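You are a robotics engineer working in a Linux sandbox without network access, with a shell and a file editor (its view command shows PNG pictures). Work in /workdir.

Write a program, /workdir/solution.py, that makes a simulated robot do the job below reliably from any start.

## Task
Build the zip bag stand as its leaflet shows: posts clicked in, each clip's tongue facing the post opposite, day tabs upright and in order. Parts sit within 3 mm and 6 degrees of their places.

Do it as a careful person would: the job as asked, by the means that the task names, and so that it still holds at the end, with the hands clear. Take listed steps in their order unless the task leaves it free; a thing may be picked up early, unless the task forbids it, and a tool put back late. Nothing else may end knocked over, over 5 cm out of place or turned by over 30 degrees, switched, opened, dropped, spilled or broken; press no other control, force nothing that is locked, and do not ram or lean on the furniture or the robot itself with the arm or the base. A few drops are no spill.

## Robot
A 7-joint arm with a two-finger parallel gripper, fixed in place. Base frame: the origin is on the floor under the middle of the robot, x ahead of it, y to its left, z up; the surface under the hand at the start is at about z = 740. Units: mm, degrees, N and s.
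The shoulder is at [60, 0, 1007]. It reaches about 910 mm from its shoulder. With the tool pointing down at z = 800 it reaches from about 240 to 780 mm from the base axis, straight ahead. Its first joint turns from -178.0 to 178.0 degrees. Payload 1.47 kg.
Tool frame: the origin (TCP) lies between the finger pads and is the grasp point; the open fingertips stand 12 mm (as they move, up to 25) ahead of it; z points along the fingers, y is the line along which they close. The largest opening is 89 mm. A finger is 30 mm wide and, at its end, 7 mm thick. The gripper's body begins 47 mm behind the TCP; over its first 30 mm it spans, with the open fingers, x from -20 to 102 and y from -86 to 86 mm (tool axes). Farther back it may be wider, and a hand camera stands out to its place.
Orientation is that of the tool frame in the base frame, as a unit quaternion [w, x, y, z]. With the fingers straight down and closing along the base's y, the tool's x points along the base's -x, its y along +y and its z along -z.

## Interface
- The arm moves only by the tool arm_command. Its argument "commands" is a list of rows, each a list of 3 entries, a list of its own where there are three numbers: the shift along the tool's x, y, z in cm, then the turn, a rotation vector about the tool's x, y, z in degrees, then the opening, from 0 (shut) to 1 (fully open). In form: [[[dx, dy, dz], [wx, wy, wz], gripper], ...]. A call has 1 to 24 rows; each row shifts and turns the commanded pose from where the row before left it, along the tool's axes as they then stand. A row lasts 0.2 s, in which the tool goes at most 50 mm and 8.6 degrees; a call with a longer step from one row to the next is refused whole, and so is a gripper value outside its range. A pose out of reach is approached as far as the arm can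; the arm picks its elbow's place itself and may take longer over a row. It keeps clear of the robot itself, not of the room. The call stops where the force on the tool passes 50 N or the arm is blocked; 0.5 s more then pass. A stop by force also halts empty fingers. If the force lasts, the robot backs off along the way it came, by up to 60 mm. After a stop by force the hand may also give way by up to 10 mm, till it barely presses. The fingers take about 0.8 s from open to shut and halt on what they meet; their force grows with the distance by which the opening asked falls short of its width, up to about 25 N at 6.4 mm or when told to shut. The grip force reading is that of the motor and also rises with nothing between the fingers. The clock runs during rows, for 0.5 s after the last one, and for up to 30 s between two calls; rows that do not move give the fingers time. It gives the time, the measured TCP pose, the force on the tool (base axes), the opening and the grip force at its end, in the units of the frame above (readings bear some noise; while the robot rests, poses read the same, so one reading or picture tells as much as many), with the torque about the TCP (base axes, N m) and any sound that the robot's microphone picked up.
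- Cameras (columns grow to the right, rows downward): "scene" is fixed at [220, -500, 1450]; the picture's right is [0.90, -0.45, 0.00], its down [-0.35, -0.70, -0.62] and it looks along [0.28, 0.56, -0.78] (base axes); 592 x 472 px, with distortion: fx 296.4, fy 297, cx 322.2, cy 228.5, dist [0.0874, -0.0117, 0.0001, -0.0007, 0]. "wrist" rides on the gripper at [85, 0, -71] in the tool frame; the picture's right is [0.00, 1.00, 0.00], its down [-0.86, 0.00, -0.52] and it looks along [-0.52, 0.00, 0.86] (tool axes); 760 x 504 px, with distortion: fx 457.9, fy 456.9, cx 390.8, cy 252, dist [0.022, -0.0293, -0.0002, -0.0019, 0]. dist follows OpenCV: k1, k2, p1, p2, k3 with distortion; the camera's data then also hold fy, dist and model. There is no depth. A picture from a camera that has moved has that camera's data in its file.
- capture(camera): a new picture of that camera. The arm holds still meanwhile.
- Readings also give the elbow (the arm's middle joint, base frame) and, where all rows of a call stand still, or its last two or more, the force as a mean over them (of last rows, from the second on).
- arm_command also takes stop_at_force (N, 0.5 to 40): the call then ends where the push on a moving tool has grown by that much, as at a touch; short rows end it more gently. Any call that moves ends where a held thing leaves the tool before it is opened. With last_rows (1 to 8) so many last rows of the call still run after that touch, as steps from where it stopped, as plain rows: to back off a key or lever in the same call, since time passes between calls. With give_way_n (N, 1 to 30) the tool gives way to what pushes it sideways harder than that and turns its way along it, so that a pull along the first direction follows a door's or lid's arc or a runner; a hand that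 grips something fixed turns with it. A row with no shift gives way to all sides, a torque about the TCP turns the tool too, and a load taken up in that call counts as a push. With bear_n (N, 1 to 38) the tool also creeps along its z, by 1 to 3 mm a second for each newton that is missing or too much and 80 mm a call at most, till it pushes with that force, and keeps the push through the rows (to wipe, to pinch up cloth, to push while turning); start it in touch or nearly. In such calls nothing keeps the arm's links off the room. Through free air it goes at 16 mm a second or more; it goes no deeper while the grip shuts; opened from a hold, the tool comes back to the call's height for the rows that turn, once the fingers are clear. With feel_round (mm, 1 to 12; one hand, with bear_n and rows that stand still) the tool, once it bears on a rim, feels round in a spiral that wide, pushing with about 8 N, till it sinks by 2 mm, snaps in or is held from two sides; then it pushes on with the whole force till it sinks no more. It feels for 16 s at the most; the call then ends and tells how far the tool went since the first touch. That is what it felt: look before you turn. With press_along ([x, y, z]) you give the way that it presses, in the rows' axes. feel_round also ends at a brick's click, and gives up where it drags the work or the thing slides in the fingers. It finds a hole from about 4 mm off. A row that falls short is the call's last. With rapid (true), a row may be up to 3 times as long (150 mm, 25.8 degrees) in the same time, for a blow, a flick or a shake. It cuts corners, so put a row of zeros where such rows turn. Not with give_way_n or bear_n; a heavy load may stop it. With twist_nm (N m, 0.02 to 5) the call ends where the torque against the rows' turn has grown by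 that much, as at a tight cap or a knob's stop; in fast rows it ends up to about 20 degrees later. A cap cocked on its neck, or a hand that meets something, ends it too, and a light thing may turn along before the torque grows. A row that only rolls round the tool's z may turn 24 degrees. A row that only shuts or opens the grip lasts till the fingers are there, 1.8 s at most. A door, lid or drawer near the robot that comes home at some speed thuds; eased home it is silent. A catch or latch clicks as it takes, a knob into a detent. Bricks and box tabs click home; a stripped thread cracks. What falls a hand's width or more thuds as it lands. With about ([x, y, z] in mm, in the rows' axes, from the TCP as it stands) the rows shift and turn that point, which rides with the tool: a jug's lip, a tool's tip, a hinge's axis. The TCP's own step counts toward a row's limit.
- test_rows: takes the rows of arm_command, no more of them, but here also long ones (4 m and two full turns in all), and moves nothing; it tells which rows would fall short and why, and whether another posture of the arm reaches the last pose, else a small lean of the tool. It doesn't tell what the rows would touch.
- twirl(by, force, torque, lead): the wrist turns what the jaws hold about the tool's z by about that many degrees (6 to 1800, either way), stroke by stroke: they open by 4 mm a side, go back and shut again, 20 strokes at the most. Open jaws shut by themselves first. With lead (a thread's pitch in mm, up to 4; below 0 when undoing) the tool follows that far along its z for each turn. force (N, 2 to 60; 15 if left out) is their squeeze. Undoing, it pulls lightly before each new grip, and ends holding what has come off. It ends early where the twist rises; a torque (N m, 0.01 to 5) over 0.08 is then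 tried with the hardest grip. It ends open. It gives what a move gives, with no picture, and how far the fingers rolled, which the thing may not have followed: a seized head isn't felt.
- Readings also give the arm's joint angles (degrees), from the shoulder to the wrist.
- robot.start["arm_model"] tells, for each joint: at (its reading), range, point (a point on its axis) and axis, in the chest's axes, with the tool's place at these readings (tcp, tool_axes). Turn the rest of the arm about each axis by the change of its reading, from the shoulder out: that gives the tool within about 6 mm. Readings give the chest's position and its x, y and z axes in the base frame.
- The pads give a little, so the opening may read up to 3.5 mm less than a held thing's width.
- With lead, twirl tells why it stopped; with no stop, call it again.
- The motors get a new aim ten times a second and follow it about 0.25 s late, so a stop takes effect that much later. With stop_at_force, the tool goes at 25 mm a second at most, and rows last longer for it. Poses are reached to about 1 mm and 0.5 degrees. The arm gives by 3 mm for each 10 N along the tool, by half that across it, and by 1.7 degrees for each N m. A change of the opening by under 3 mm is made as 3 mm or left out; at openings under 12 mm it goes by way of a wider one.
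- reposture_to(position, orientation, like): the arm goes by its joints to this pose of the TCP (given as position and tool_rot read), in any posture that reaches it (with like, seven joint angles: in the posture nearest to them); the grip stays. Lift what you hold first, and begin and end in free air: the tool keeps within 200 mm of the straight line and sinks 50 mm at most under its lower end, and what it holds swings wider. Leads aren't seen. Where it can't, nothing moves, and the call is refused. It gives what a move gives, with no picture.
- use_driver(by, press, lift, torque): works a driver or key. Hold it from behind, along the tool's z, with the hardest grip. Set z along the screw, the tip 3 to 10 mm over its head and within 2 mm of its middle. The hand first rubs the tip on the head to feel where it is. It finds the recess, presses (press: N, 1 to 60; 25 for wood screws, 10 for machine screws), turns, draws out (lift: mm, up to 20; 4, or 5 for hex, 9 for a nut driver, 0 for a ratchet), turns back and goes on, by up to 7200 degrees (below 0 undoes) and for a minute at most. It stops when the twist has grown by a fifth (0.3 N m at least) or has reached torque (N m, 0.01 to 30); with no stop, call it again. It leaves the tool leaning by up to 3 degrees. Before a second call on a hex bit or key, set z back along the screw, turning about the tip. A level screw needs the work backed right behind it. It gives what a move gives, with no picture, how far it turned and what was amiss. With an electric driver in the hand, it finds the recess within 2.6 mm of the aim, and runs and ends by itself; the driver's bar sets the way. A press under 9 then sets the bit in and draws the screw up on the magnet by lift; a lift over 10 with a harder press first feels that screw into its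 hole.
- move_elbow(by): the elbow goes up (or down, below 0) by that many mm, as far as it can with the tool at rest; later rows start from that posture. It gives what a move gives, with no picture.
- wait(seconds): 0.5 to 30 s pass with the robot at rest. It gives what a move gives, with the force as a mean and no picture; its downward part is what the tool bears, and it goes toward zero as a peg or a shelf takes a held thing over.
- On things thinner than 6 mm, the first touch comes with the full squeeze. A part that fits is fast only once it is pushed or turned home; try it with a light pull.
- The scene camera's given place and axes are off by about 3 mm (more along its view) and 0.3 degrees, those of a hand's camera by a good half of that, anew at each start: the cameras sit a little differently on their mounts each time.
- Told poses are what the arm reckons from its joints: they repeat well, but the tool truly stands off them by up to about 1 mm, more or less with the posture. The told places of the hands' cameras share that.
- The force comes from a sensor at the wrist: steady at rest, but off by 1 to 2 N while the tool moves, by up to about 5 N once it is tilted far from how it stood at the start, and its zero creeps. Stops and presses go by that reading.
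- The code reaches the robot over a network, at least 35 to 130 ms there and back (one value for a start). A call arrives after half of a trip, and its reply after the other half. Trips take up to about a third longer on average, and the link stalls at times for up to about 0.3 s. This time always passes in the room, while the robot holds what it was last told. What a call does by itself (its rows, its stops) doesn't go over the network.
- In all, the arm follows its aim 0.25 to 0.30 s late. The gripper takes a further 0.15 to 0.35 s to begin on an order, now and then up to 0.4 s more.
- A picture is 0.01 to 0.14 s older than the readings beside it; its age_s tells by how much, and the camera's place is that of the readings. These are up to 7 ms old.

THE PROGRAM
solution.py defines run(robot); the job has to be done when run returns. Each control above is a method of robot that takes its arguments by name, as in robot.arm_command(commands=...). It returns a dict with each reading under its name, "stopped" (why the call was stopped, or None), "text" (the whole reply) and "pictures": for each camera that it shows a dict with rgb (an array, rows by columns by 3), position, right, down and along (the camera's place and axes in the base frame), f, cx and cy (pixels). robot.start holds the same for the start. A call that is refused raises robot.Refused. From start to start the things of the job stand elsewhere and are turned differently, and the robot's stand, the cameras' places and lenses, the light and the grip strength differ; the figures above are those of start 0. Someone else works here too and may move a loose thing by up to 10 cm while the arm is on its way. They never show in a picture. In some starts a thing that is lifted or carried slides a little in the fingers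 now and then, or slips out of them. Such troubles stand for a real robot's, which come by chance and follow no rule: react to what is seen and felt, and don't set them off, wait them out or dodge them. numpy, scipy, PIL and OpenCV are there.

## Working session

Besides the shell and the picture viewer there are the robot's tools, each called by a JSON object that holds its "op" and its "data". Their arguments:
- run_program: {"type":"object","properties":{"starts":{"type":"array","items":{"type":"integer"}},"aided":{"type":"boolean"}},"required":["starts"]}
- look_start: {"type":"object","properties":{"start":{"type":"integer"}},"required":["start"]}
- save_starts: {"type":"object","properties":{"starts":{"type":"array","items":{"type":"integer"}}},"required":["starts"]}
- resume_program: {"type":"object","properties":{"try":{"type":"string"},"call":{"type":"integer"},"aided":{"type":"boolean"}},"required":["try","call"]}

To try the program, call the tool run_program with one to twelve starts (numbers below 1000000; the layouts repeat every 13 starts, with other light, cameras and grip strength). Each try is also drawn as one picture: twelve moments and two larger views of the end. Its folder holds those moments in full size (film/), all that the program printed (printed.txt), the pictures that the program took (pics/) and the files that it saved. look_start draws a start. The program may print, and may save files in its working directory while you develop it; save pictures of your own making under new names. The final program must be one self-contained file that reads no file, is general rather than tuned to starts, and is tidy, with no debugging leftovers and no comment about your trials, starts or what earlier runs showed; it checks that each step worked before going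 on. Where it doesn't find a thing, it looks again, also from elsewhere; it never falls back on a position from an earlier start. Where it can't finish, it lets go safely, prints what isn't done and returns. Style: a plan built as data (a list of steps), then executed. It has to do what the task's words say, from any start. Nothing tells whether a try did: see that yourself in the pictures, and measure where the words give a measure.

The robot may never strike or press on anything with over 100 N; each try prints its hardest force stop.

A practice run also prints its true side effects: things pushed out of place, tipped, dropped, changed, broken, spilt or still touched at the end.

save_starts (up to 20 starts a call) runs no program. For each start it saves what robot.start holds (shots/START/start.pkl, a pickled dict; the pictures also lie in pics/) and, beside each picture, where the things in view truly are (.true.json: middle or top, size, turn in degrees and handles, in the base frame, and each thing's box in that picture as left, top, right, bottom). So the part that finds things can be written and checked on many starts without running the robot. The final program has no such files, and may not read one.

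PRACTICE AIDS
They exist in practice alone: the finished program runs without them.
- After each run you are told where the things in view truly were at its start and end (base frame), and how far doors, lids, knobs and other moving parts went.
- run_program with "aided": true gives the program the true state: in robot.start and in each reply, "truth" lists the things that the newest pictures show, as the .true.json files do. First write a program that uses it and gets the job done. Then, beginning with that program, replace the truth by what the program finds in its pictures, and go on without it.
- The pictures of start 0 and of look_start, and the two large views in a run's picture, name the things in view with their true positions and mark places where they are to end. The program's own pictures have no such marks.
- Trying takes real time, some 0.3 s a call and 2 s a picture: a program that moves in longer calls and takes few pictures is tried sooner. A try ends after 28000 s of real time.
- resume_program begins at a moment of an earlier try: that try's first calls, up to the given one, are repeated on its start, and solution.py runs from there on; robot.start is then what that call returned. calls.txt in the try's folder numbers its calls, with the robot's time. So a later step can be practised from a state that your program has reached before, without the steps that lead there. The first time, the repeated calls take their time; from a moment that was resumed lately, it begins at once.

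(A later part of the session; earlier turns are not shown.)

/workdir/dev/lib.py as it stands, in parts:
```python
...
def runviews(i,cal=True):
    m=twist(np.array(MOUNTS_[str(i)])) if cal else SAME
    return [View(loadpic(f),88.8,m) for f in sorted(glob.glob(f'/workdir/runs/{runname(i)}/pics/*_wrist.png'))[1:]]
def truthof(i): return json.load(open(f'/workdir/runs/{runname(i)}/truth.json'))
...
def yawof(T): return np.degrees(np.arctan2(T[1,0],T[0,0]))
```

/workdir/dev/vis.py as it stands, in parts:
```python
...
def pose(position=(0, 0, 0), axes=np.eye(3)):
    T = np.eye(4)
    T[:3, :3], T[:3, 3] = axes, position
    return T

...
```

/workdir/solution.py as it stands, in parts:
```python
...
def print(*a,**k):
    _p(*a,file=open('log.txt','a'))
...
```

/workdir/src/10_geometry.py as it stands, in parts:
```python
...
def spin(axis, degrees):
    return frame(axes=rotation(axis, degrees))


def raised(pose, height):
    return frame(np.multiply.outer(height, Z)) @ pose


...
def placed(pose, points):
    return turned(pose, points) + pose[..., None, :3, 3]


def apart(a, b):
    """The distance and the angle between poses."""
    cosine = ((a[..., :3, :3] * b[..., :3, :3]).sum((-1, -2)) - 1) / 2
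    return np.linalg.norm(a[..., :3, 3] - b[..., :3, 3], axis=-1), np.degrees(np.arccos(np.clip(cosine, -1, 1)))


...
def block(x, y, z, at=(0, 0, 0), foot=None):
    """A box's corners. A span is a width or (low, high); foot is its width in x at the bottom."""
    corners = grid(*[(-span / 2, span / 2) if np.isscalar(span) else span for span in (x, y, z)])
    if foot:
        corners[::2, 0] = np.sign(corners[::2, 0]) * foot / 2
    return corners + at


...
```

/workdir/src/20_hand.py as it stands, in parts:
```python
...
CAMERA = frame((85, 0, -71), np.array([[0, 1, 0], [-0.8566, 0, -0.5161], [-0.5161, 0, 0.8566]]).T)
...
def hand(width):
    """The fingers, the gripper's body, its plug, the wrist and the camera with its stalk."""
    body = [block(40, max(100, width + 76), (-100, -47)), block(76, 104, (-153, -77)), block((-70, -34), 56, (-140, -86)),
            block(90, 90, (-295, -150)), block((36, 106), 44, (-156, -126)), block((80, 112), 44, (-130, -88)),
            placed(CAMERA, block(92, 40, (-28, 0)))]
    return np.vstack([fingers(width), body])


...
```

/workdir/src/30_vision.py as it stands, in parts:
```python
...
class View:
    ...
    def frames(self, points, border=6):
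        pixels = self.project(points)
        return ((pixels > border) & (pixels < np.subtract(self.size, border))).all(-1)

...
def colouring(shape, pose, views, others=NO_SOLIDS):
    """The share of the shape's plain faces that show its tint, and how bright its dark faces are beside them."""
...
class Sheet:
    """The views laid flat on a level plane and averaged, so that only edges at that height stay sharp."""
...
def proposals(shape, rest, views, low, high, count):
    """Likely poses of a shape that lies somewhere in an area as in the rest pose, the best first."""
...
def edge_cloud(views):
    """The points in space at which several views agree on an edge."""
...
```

View /workdir/tmp/a.png

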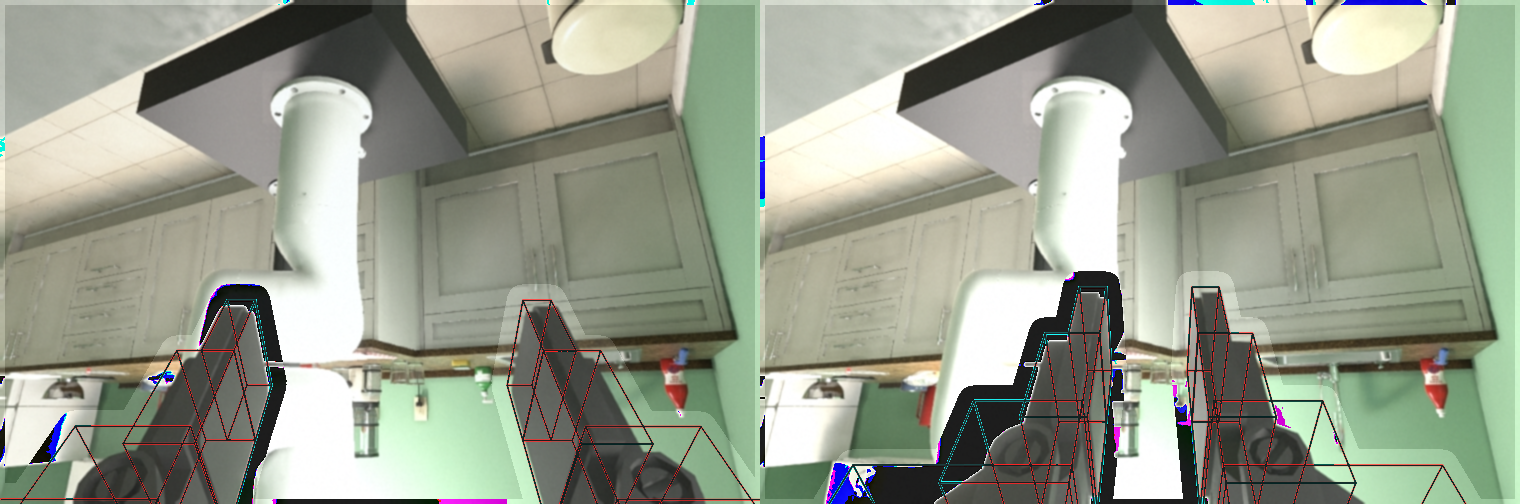

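View /workdir/tmp/b.png

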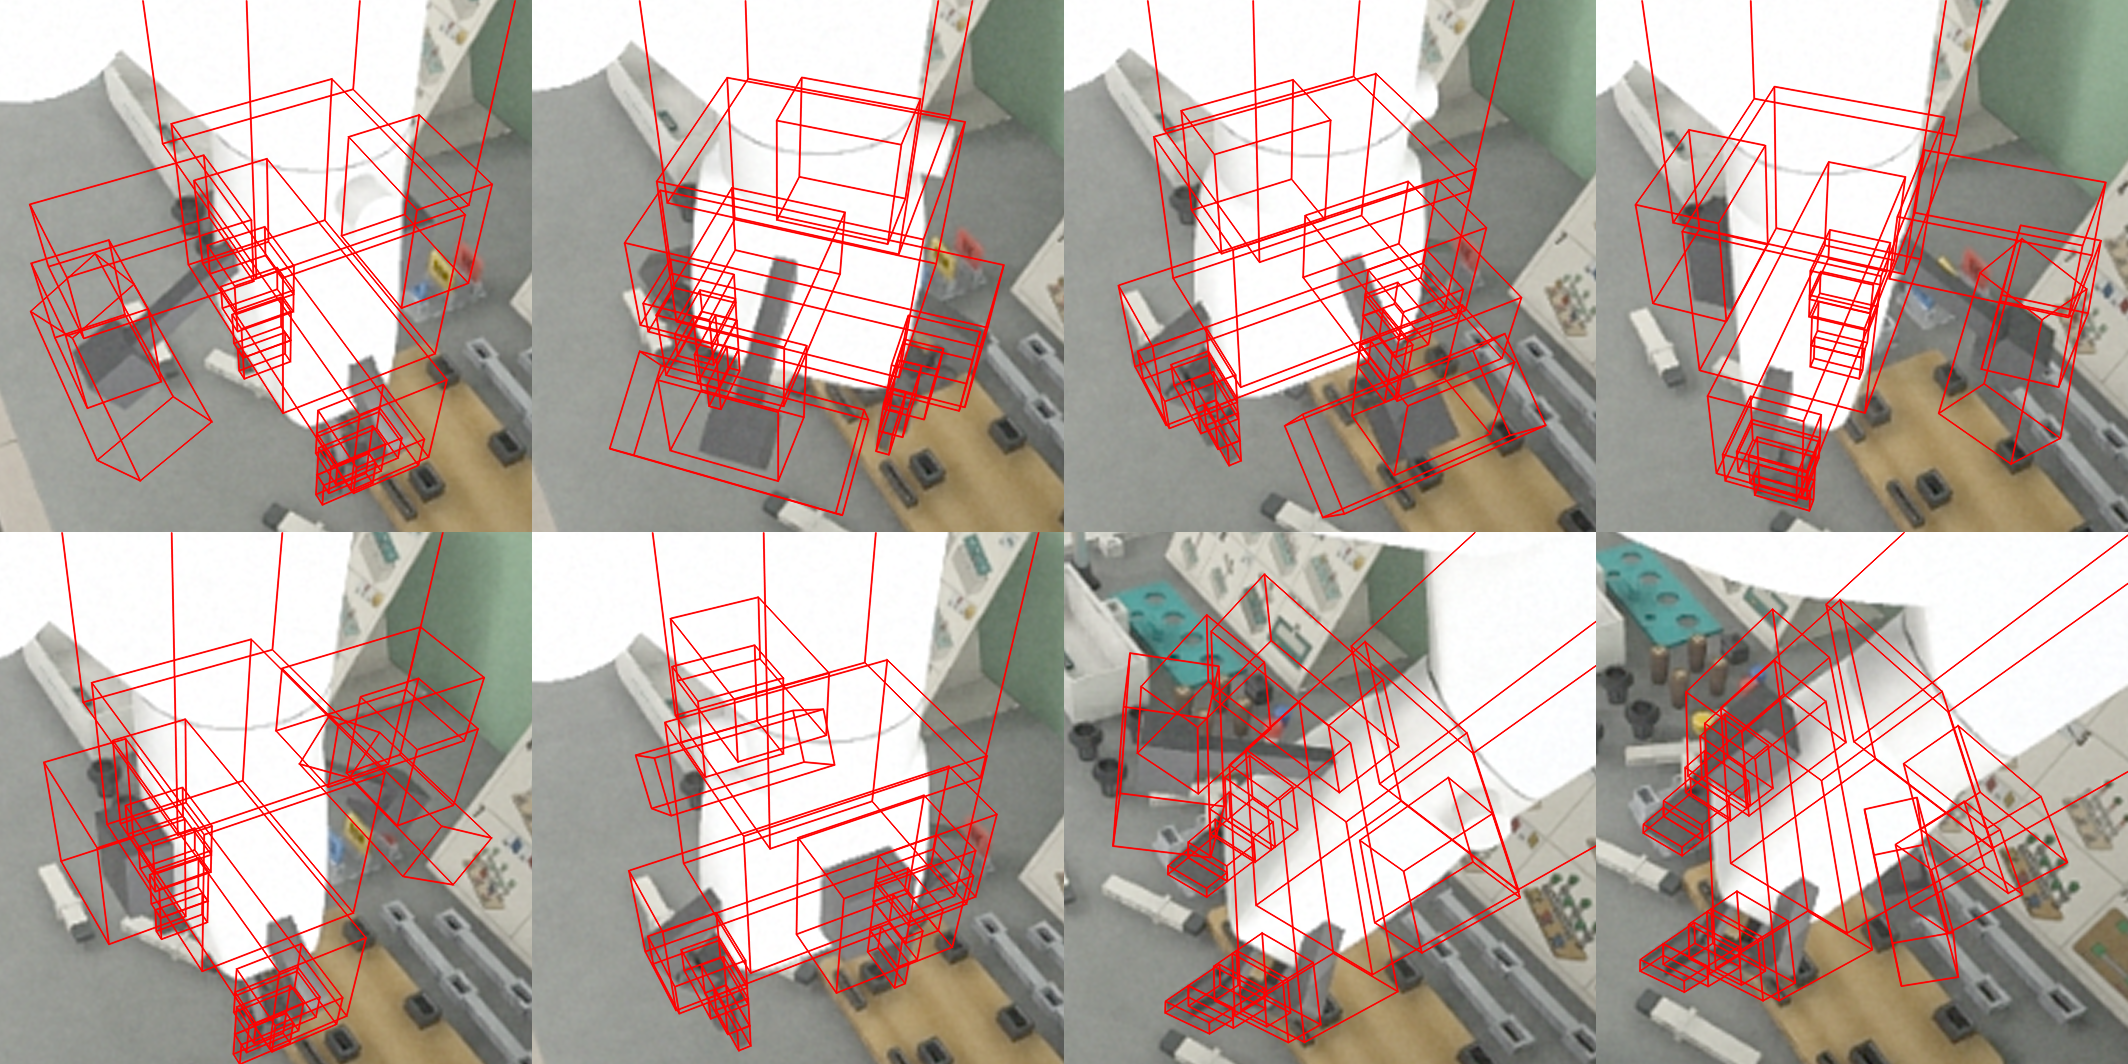

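```bash
cd /workdir && python3 - <<'EOF'
s=open('src/20_hand.py').read()
s=s.replace('''            block(90, 90, (-295, -150)), block((36, 106), 44, (-156, -126)), block((80, 112), 44, (-130, -88)),
            placed(CAMERA, block(92, 40, (-28, 0)))]''','''            block(90, 90, (-295, -150)), block((30, 100), 18, (-118, -80)), placed(CAMERA, block(28, 28, (-28, 0)))]''')
s=s.replace("block((-70, -34), 56, (-140, -86))","block((-66, -34), 50, (-140, -86))")
open('src/20_hand.py','w').write(s)
EOF
cat > dev/t2.py <<'EOF'
from lib import *
LOW,HIGH=np.array([230,-680.]),np.array([1000,520.])
NAMES={'post':'white post','rail':'grey rail','clip':'green bag clip','MON tab':'yellow day','TUE tab':'red day','WED tab':'blue day','base':'xx','post rack':'xx','tab holder':'xx'}
def near(V,T,n=8):
    c=T[:3,3]; V=[v for v in V if v.frames(c[None],20)[0]]
    return sorted(V,key=lambda v:np.linalg.norm(v.eye-c))[:n]
for i in map(int,sys.argv[1:]):
    t0=time.process_time(); V=runviews(i)[:24]; TR=truthof(i); [v.field for v in V]
    print('== start',i,'load %.1f'%(time.process_time()-t0),'grain',np.mean([v.grain for v in V]).round(2))
    for shape,rest,h,n in [(BASE,0,0,2),(RACK,0,0,2),(HOLDER,0,0,3),(RAIL,0,0,5),(POST,0,0,10),(POST,1,0,3),(POST,1,8,3),(CLIP,0,0,8),(MON,0,6,2),(TUE,0,6,2),(WED,0,6,2)]:
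        t0=time.process_time(); P=proposals(shape,raised(shape.rests[rest],TABLE+h),V,LOW,HIGH,n); t1=time.process_time()
        out=[]
        for T in P:
            vs=near(V,T)
            Ds=[SAME]+([spin(Y,180)] if shape is POST and rest==0 else [spin(Z,a) for a in (90,180,270)] if shape is CLIP else [HALF_TURN] if shape is BASE else [])
            ms=sorted([fit(shape,T@D,vs) for D in Ds],key=lambda m:-m.support); m=ms[0]
            col=colouring(shape,m.pose,vs)
            tr=[t for t in TR if NAMES[shape.name] in t['name'] and np.linalg.norm(m.pose[:3,3]-t['centre'])<15]
            out.append('   %s sup %.2f (%.2f) tint %.2f dim %.2f pos %s yaw %.1f tilt %.1f moved %.1f'%('T' if tr else '-',m.support,ms[1].support if len(ms)>1 else 0,*col,m.pose[:3,3].round(1),yawof(m.pose),np.degrees(np.arccos(m.pose[2,2])),apart(m.pose,T)[0])+(' err %s %.1f'%((m.pose[:3,3]-tr[0]['centre']).round(1),(yawof(m.pose)-tr[0]['yaw']+180)%360-180) if tr else ''))
        print(shape.name,rest,h,'search %.2f fit %.2f'%(t1-t0,time.process_time()-t1)); print('\n'.join(out))
EOF
python3 dev/t2.py 0 7
```

```text
== start 0 load 1.1 grain 1.41
base 0 0 search 0.30 fit 0.21
   - sup 0.64 (0.27) tint 0.87 dim 0.35 pos [ 616.4 -149.5  739.9] yaw 90.0 tilt 0.2 moved 1.6
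   - sup 0.87 (0.36) tint 0.98 dim 0.34 pos [ 592.5 -149.4  739.8] yaw -90.0 tilt 0.1 moved 3.1
post rack 0 0 search 1.13 fit 0.14
   - sup 0.78 (0.00) tint 1.00 dim 0.38 pos [579.3 105.4 740. ] yaw 90.0 tilt 0.2 moved 0.3
   - sup 0.57 (0.00) tint 0.99 dim 0.59 pos [631.2 105.4 739.9] yaw -90.1 tilt 0.1 moved 1.0
tab holder 0 0 search 1.07 fit 0.10
   - sup 0.54 (0.00) tint 0.76 dim nan pos [734.6  95.3 741.5] yaw -90.1 tilt 0.2 moved 3.1
   - sup 0.40 (0.00) tint 0.85 dim nan pos [698.8  95.3 742.4] yaw 90.1 tilt 4.1 moved 2.9
   - sup 0.35 (0.00) tint 0.81 dim nan pos [822.5 536.9 739.4] yaw -89.9 tilt 2.8 moved 1.2
rail 0 0 search 1.12 fit 0.20
   T sup 0.80 (0.00) tint 1.00 dim 0.21 pos [ 768.5 -170.7  746.9] yaw 90.7 tilt 1.7 moved 0.6 err [-0.5  0.3 -0.1] 179.7
   T sup 0.69 (0.00) tint 1.00 dim 0.20 pos [ 717.5 -131.6  746.9] yaw -91.3 tilt 2.5 moved 0.2 err [-0.5  0.4 -0.1] -0.3
   - sup 0.51 (0.00) tint 1.00 dim 1.01 pos [ 768.8 -199.9  746.9] yaw -89.3 tilt 0.7 moved 1.3
   - sup 0.47 (0.00) tint 0.99 dim 0.40 pos [720.3 -16.6 746.9] yaw -91.4 tilt 2.7 moved 0.5
   - sup 0.51 (0.00) tint 1.00 dim 0.96 pos [ 768.  -141.6  746.7] yaw 90.7 tilt 0.2 moved 0.3
post 0 0 search 1.28 fit 0.46
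   T sup 0.69 (0.43) tint 1.00 dim 0.39 pos [ 437.3 -157.2  749.3] yaw 30.2 tilt 92.5 moved 1.0 err [-0.7  0.8  0.3] 0.2
   T sup 0.66 (0.46) tint 1.00 dim 0.38 pos [470.7  62.6 749.2] yaw -150.0 tilt 92.3 moved 0.7 err [-0.3  0.6  0.2] -0.0
   - sup 0.71 (0.48) tint 1.00 dim 0.38 pos [606.5 205.9 749.1] yaw -111.6 tilt 92.5 moved 0.6
   T sup 0.69 (0.45) tint 1.00 dim 0.33 pos [698.8 188.4 749.2] yaw -174.0 tilt 92.8 moved 0.9 err [-0.2  0.4  0.2] 0.0
   T sup 0.67 (0.52) tint 1.00 dim 0.44 pos [385.8 173.9 748.5] yaw 179.4 tilt 93.0 moved 1.5 err [-1.2 -0.1 -0.5] -0.6
   - sup 0.51 (0.37) tint 1.00 dim 1.05 pos [ 425.2 -136.6  750.1] yaw -149.6 tilt 88.3 moved 1.7
   - sup 0.49 (0.39) tint 0.93 dim 1.02 pos [482.6  41.9 749.9] yaw 29.9 tilt 88.2 moved 1.8
   - sup 0.53 (0.36) tint 0.96 dim 1.07 pos [701.3 164.8 750.2] yaw 6.1 tilt 88.2 moved 2.0
   - sup 0.50 (0.40) tint 1.00 dim 1.01 pos [628.6 197.1 750.1] yaw 68.4 tilt 88.1 moved 1.8
   - sup 0.35 (0.34) tint 1.00 dim 1.38 pos [442.9 110.9 748.2] yaw -150.3 tilt 90.2 moved 1.5
post 1 0 search 0.57 fit 0.04
   - sup 0.22 (0.00) tint 0.53 dim 1.21 pos [ 837.4 -253.8  806.5] yaw -87.4 tilt 3.3 moved 3.3
   - sup 0.09 (0.00) tint 0.46 dim 0.95 pos [ 840.7 -318.4  808.7] yaw 89.0 tilt 0.8 moved 4.0
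   - sup 0.17 (0.00) tint 1.00 dim 1.02 pos [889.7 430.6 803.8] yaw 73.4 tilt 1.8 moved 3.1
post 1 8 search 0.59 fit 0.03
   - sup 0.20 (0.00) tint 0.53 dim 1.17 pos [ 836.9 -253.7  814. ] yaw 90.2 tilt 2.2 moved 2.9
   - sup 0.18 (0.00) tint 1.00 dim 1.07 pos [885.6 426.  811.1] yaw 73.0 tilt 3.1 moved 2.2
   - sup 0.11 (0.00) tint 1.00 dim 1.06 pos [921.5 466.6 813.5] yaw 35.2 tilt 0.1 moved 1.1
clip 0 0 search 0.30 fit 0.38
   T sup 0.88 (0.62) tint 1.00 dim nan pos [ 752.9 -400.3  753.2] yaw 47.1 tilt 0.4 moved 0.8 err [-1.1 -0.3  0.2] 0.1
   T sup 0.80 (0.59) tint 1.00 dim nan pos [ 638.9 -374.5  753.5] yaw 145.3 tilt 0.9 moved 0.8 err [-1.1  0.5  0.5] -0.7
   T sup 0.79 (0.62) tint 1.00 dim nan pos [ 419.4 -297.5  753.7] yaw 96.1 tilt 0.2 moved 0.4 err [-0.6  0.5  0.7] 0.1
   T sup 0.85 (0.60) tint 0.99 dim nan pos [ 565.6 -364.1  753.6] yaw -13.0 tilt 0.0 moved 0.6 err [-1.4 -0.1  0.6] -0.0
   T sup 0.87 (0.63) tint 1.00 dim nan pos [ 511.4 -416.2  753.5] yaw -169.7 tilt 0.1 moved 0.5 err [-0.6  0.8  0.5] -0.7
   T sup 0.85 (0.58) tint 0.99 dim nan pos [ 594.8 -497.1  753. ] yaw -105.4 tilt 0.3 moved 1.3 err [-1.2  0.9 -0. ] -0.4
   - sup 0.35 (0.33) tint 0.09 dim nan pos [550.8 535.4 749.3] yaw -0.2 tilt 2.3 moved 4.8
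   T sup 0.42 (0.31) tint 0.88 dim nan pos [ 746.8 -394.4  752.8] yaw -134.3 tilt 1.9 moved 4.4 err [-7.2  5.6 -0.2] 178.7
MON tab 0 6 search 0.29 fit 0.04
   T sup 0.68 (0.00) tint 0.85 dim 0.69 pos [735.2  95.3 768.9] yaw 90.0 tilt 2.0 moved 0.4 err [ 0.2  0.3 -0.1] -180.0
   - sup 0.37 (0.00) tint 0.63 dim 1.02 pos [ 828.2 -157.7  768.9] yaw 74.1 tilt 0.8 moved 1.4
TUE tab 0 6 search 0.19 fit 0.03
   T sup 0.77 (0.00) tint 0.93 dim nan pos [772.4  95.6 768.9] yaw 90.2 tilt 0.9 moved 0.2 err [-0.6  0.6 -0.1] -179.8
   T sup 0.58 (0.00) tint 0.81 dim nan pos [772.5  85.  768.6] yaw -90.2 tilt 1.4 moved 1.6 err [ -0.5 -10.   -0.4] -0.2
WED tab 0 6 search 0.18 fit 0.03
   T sup 0.65 (0.00) tint 0.75 dim 0.80 pos [696.3  95.8 768.6] yaw 90.4 tilt 1.4 moved 0.6 err [-0.7  0.8 -0.4] -179.6
   T sup 0.50 (0.00) tint 0.71 dim 0.93 pos [696.5  86.5 768. ] yaw -88.6 tilt 2.1 moved 3.3 err [-0.5 -8.5 -1. ] 1.4
== start 7 load 1.1 grain 1.35
base 0 0 search 0.38 fit 0.21
   - sup 0.81 (0.40) tint 0.99 dim 0.42 pos [592.4 -48.5 738.8] yaw -90.0 tilt 0.2 moved 2.9
   - sup 0.45 (0.19) tint 0.90 dim 0.39 pos [617.3 -48.7 738.8] yaw 89.6 tilt 0.2 moved 2.9
post rack 0 0 search 0.83 fit 0.14
   - sup 0.83 (0.00) tint 1.00 dim 0.37 pos [578.9 206.4 738.9] yaw 90.1 tilt 0.0 moved 1.5
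   - sup 0.61 (0.00) tint 1.00 dim 0.60 pos [631.  206.5 739.1] yaw -90.0 tilt 0.1 moved 1.4
tab holder 0 0 search 0.94 fit 0.09
   - sup 0.47 (0.00) tint 0.81 dim nan pos [734.4 196.8 741.2] yaw 89.8 tilt 2.6 moved 3.6
   - sup 0.45 (0.00) tint 0.90 dim nan pos [697.  196.7 738.5] yaw -89.9 tilt 3.7 moved 2.7
   - sup 0.22 (0.00) tint 0.99 dim nan pos [880.2 544.8 739.2] yaw -85.8 tilt 1.1 moved 2.8
rail 0 0 search 0.83 fit 0.19
   T sup 0.78 (0.00) tint 1.00 dim 0.25 pos [769.  -36.2 745.9] yaw -92.1 tilt 0.6 moved 1.2 err [-1.   1.8 -1.1] -0.1
   T sup 0.71 (0.00) tint 1.00 dim 0.26 pos [715.3 -76.1 745.3] yaw -89.0 tilt 4.2 moved 2.0 err [ 0.3  0.9 -1.7] -0.0
   - sup 0.55 (0.00) tint 0.98 dim 0.43 pos [773.3  78.6 745.5] yaw -92.2 tilt 0.4 moved 1.8
   - sup 0.51 (0.00) tint 0.98 dim 1.00 pos [767.9 -65.4 745.3] yaw -92.1 tilt 0.5 moved 1.8
   - sup 0.52 (0.00) tint 0.99 dim 0.99 pos [769.8 -12.  745.3] yaw 88.0 tilt 0.4 moved 2.9
post 0 0 search 0.82 fit 0.45
   - sup 0.73 (0.49) tint 1.00 dim 0.30 pos [781.1 130.1 748.1] yaw -49.4 tilt 92.7 moved 0.9
   T sup 0.73 (0.55) tint 1.00 dim 0.51 pos [410.5 227.  747.6] yaw -2.7 tilt 92.2 moved 1.3 err [-1.5  1.  -1.4] 0.3
   T sup 0.81 (0.54) tint 1.00 dim 0.38 pos [718.5 286.6 748.3] yaw -95.4 tilt 92.4 moved 0.8 err [-0.5  1.6 -0.7] -0.4
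   T sup 0.68 (0.51) tint 1.00 dim 0.45 pos [564.1 293.2 747.6] yaw -110.4 tilt 92.8 moved 1.1 err [-0.9  1.2 -1.4] -0.4
   T sup 0.72 (0.55) tint 1.00 dim 0.55 pos [398.6  67.9 748.5] yaw -98.5 tilt 92.4 moved 0.6 err [-1.4  0.9 -0.5] 0.5
   - sup 0.53 (0.33) tint 0.99 dim 1.12 pos [799.2 145.6 749.1] yaw 130.6 tilt 87.8 moved 0.7
   - sup 0.50 (0.34) tint 1.00 dim 1.00 pos [411.6 250.8 748.7] yaw 177.3 tilt 88.1 moved 0.9
   - sup 0.52 (0.34) tint 0.99 dim 1.00 pos [586.2 284.8 748.9] yaw 69.6 tilt 88.0 moved 1.2
   - sup 0.25 (0.16) tint 1.00 dim 2.11 pos [841.7 181.1 749.3] yaw 129.7 tilt 90.5 moved 2.3
   - sup 0.60 (0.40) tint 1.00 dim 1.00 pos [742.2 284.5 749.2] yaw 84.7 tilt 88.1 moved 1.5
post 1 0 search 0.43 fit 0.03
   - sup 0.16 (0.00) tint 0.84 dim 0.97 pos [896.5  60.9 804.9] yaw -105.1 tilt 0.9 moved 0.9
   - sup 0.14 (0.00) tint 0.31 dim 1.02 pos [ 851.  -214.2  806.4] yaw 91.8 tilt 2.7 moved 3.5
   - sup 0.11 (0.00) tint 1.00 dim 0.96 pos [885.2 468.2 805.2] yaw -117.5 tilt 1.5 moved 1.3
post 1 8 search 0.41 fit 0.03
   - sup 0.23 (0.00) tint 0.96 dim 1.03 pos [893.7 501.9 812.9] yaw -106.5 tilt 1.7 moved 3.1
   - sup 0.12 (0.00) tint 0.34 dim 0.99 pos [ 849.2 -212.6  815.5] yaw -94.3 tilt 1.1 moved 3.1
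   - sup 0.18 (0.00) tint 0.81 dim 0.94 pos [892.7  64.6 812.6] yaw 72.8 tilt 0.8 moved 1.0
clip 0 0 search 0.26 fit 0.41
   T sup 0.77 (0.62) tint 0.88 dim nan pos [ 438.6 -130.6  753. ] yaw 64.5 tilt 1.0 moved 0.5 err [-0.4  1.4  0. ] -0.5
   T sup 0.84 (0.65) tint 1.00 dim nan pos [ 604.9 -325.1  752.8] yaw 51.9 tilt 0.4 moved 1.3 err [-1.1  0.9 -0.2] -0.1
   T sup 0.71 (0.49) tint 0.98 dim nan pos [365.1 -97.3 753.3] yaw 115.1 tilt 1.6 moved 0.5 err [-0.9  0.7  0.3] -0.9
   T sup 0.81 (0.62) tint 0.98 dim nan pos [ 455.2 -362.7  753.3] yaw -18.1 tilt 0.6 moved 0.3 err [-0.8  1.3  0.3] -0.1
   T sup 0.86 (0.62) tint 0.99 dim nan pos [ 673.5 -365.9  752.5] yaw 68.3 tilt 0.5 moved 1.4 err [-0.5  1.1 -0.5] 0.3
   T sup 0.82 (0.63) tint 1.00 dim nan pos [ 729.  -252.4  752.4] yaw -5.1 tilt 0.7 moved 1.2 err [-1.   1.6 -0.6] -0.1
   - sup 0.18 (0.16) tint 0.66 dim nan pos [700.3 523.  753.5] yaw -89.6 tilt 4.8 moved 2.2
   - sup 0.28 (0.25) tint 0.53 dim nan pos [776.3 522.2 749.5] yaw -90.3 tilt 1.1 moved 4.5
MON tab 0 6 search 0.37 fit 0.03
   - sup 0.35 (0.00) tint 0.35 dim nan pos [875.9 -81.5 771.8] yaw 89.6 tilt 1.6 moved 4.7
   - sup 0.40 (0.00) tint 0.37 dim 1.07 pos [844.1 -69.7 767.5] yaw -104.7 tilt 1.3 moved 2.1
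TUE tab 0 6 search 0.18 fit 0.03
   T sup 0.70 (0.00) tint 0.95 dim nan pos [772.  196.6 769.1] yaw 89.9 tilt 0.9 moved 1.0 err [-1.   1.6  0.1] 179.9
   T sup 0.48 (0.00) tint 0.69 dim nan pos [771.8 184.6 769.8] yaw -90.8 tilt 0.5 moved 1.4 err [ -1.2 -10.4   0.8] -0.8
WED tab 0 6 search 0.18 fit 0.03
   T sup 0.63 (0.00) tint 0.88 dim 0.70 pos [696.3 197.3 769.2] yaw -89.8 tilt 2.3 moved 1.4 err [-0.7  2.3  0.2] 0.2
   T sup 0.43 (0.00) tint 0.54 dim 0.85 pos [695.9 205.7 768.6] yaw 90.6 tilt 0.6 moved 2.4 err [-1.1 10.7 -0.4] -179.4
```

```bash
cd /workdir && cat > dev/t3.py <<'EOF'
from lib import *
ims=[]
for i,c,h in ((0,(545,62),878),(7,(712,125),870),(7,(735,196),792),(11,(789,150),870)):
    V=runviews(i)[:24]; c=np.array(c,float)
    S=Sheet(V,h,c-60,c+60)
    a=cv2.resize(np.uint8(S.rgb[...,::-1]),None,fx=5,fy=5,interpolation=0); b=cv2.resize(np.uint8(np.clip(np.linalg.norm(S.field,axis=2)*255,0,255)),None,fx=5,fy=5,interpolation=0)
    ims+=[a,cv2.cvtColor(b,8)]
cv2.imwrite('/workdir/tmp/a.png',tile(ims,4))
ims=[]
for i in (0,7,10,3):
    V=runviews(i)[:24]; [v.field for v in V]; t0=time.process_time(); C=edge_cloud(V); print(len(C),time.process_time()-t0)
    im=np.zeros((780,1200,3),np.uint8); C=C[np.argsort(C[:,2])]
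    col=cv2.applyColorMap(np.uint8(np.clip(np.sqrt((C[:,2]-740)/220),0,1)*255)[None],cv2.COLORMAP_JET)[0]
    for p,k in zip(C,col): cv2.circle(im,(int(540-p[1]),int(1010-p[0])),1,k.tolist(),-1)
    ims.append(im)
cv2.imwrite('/workdir/tmp/b.png',cv2.resize(tile(ims,2),None,fx=.8,fy=.8,interpolation=3))
EOF
python3 dev/t3.py
```

```text
21083 1.407787731
22759 1.5061499099999995
23428 1.4025244420000007
19328 1.4034351009999995
```

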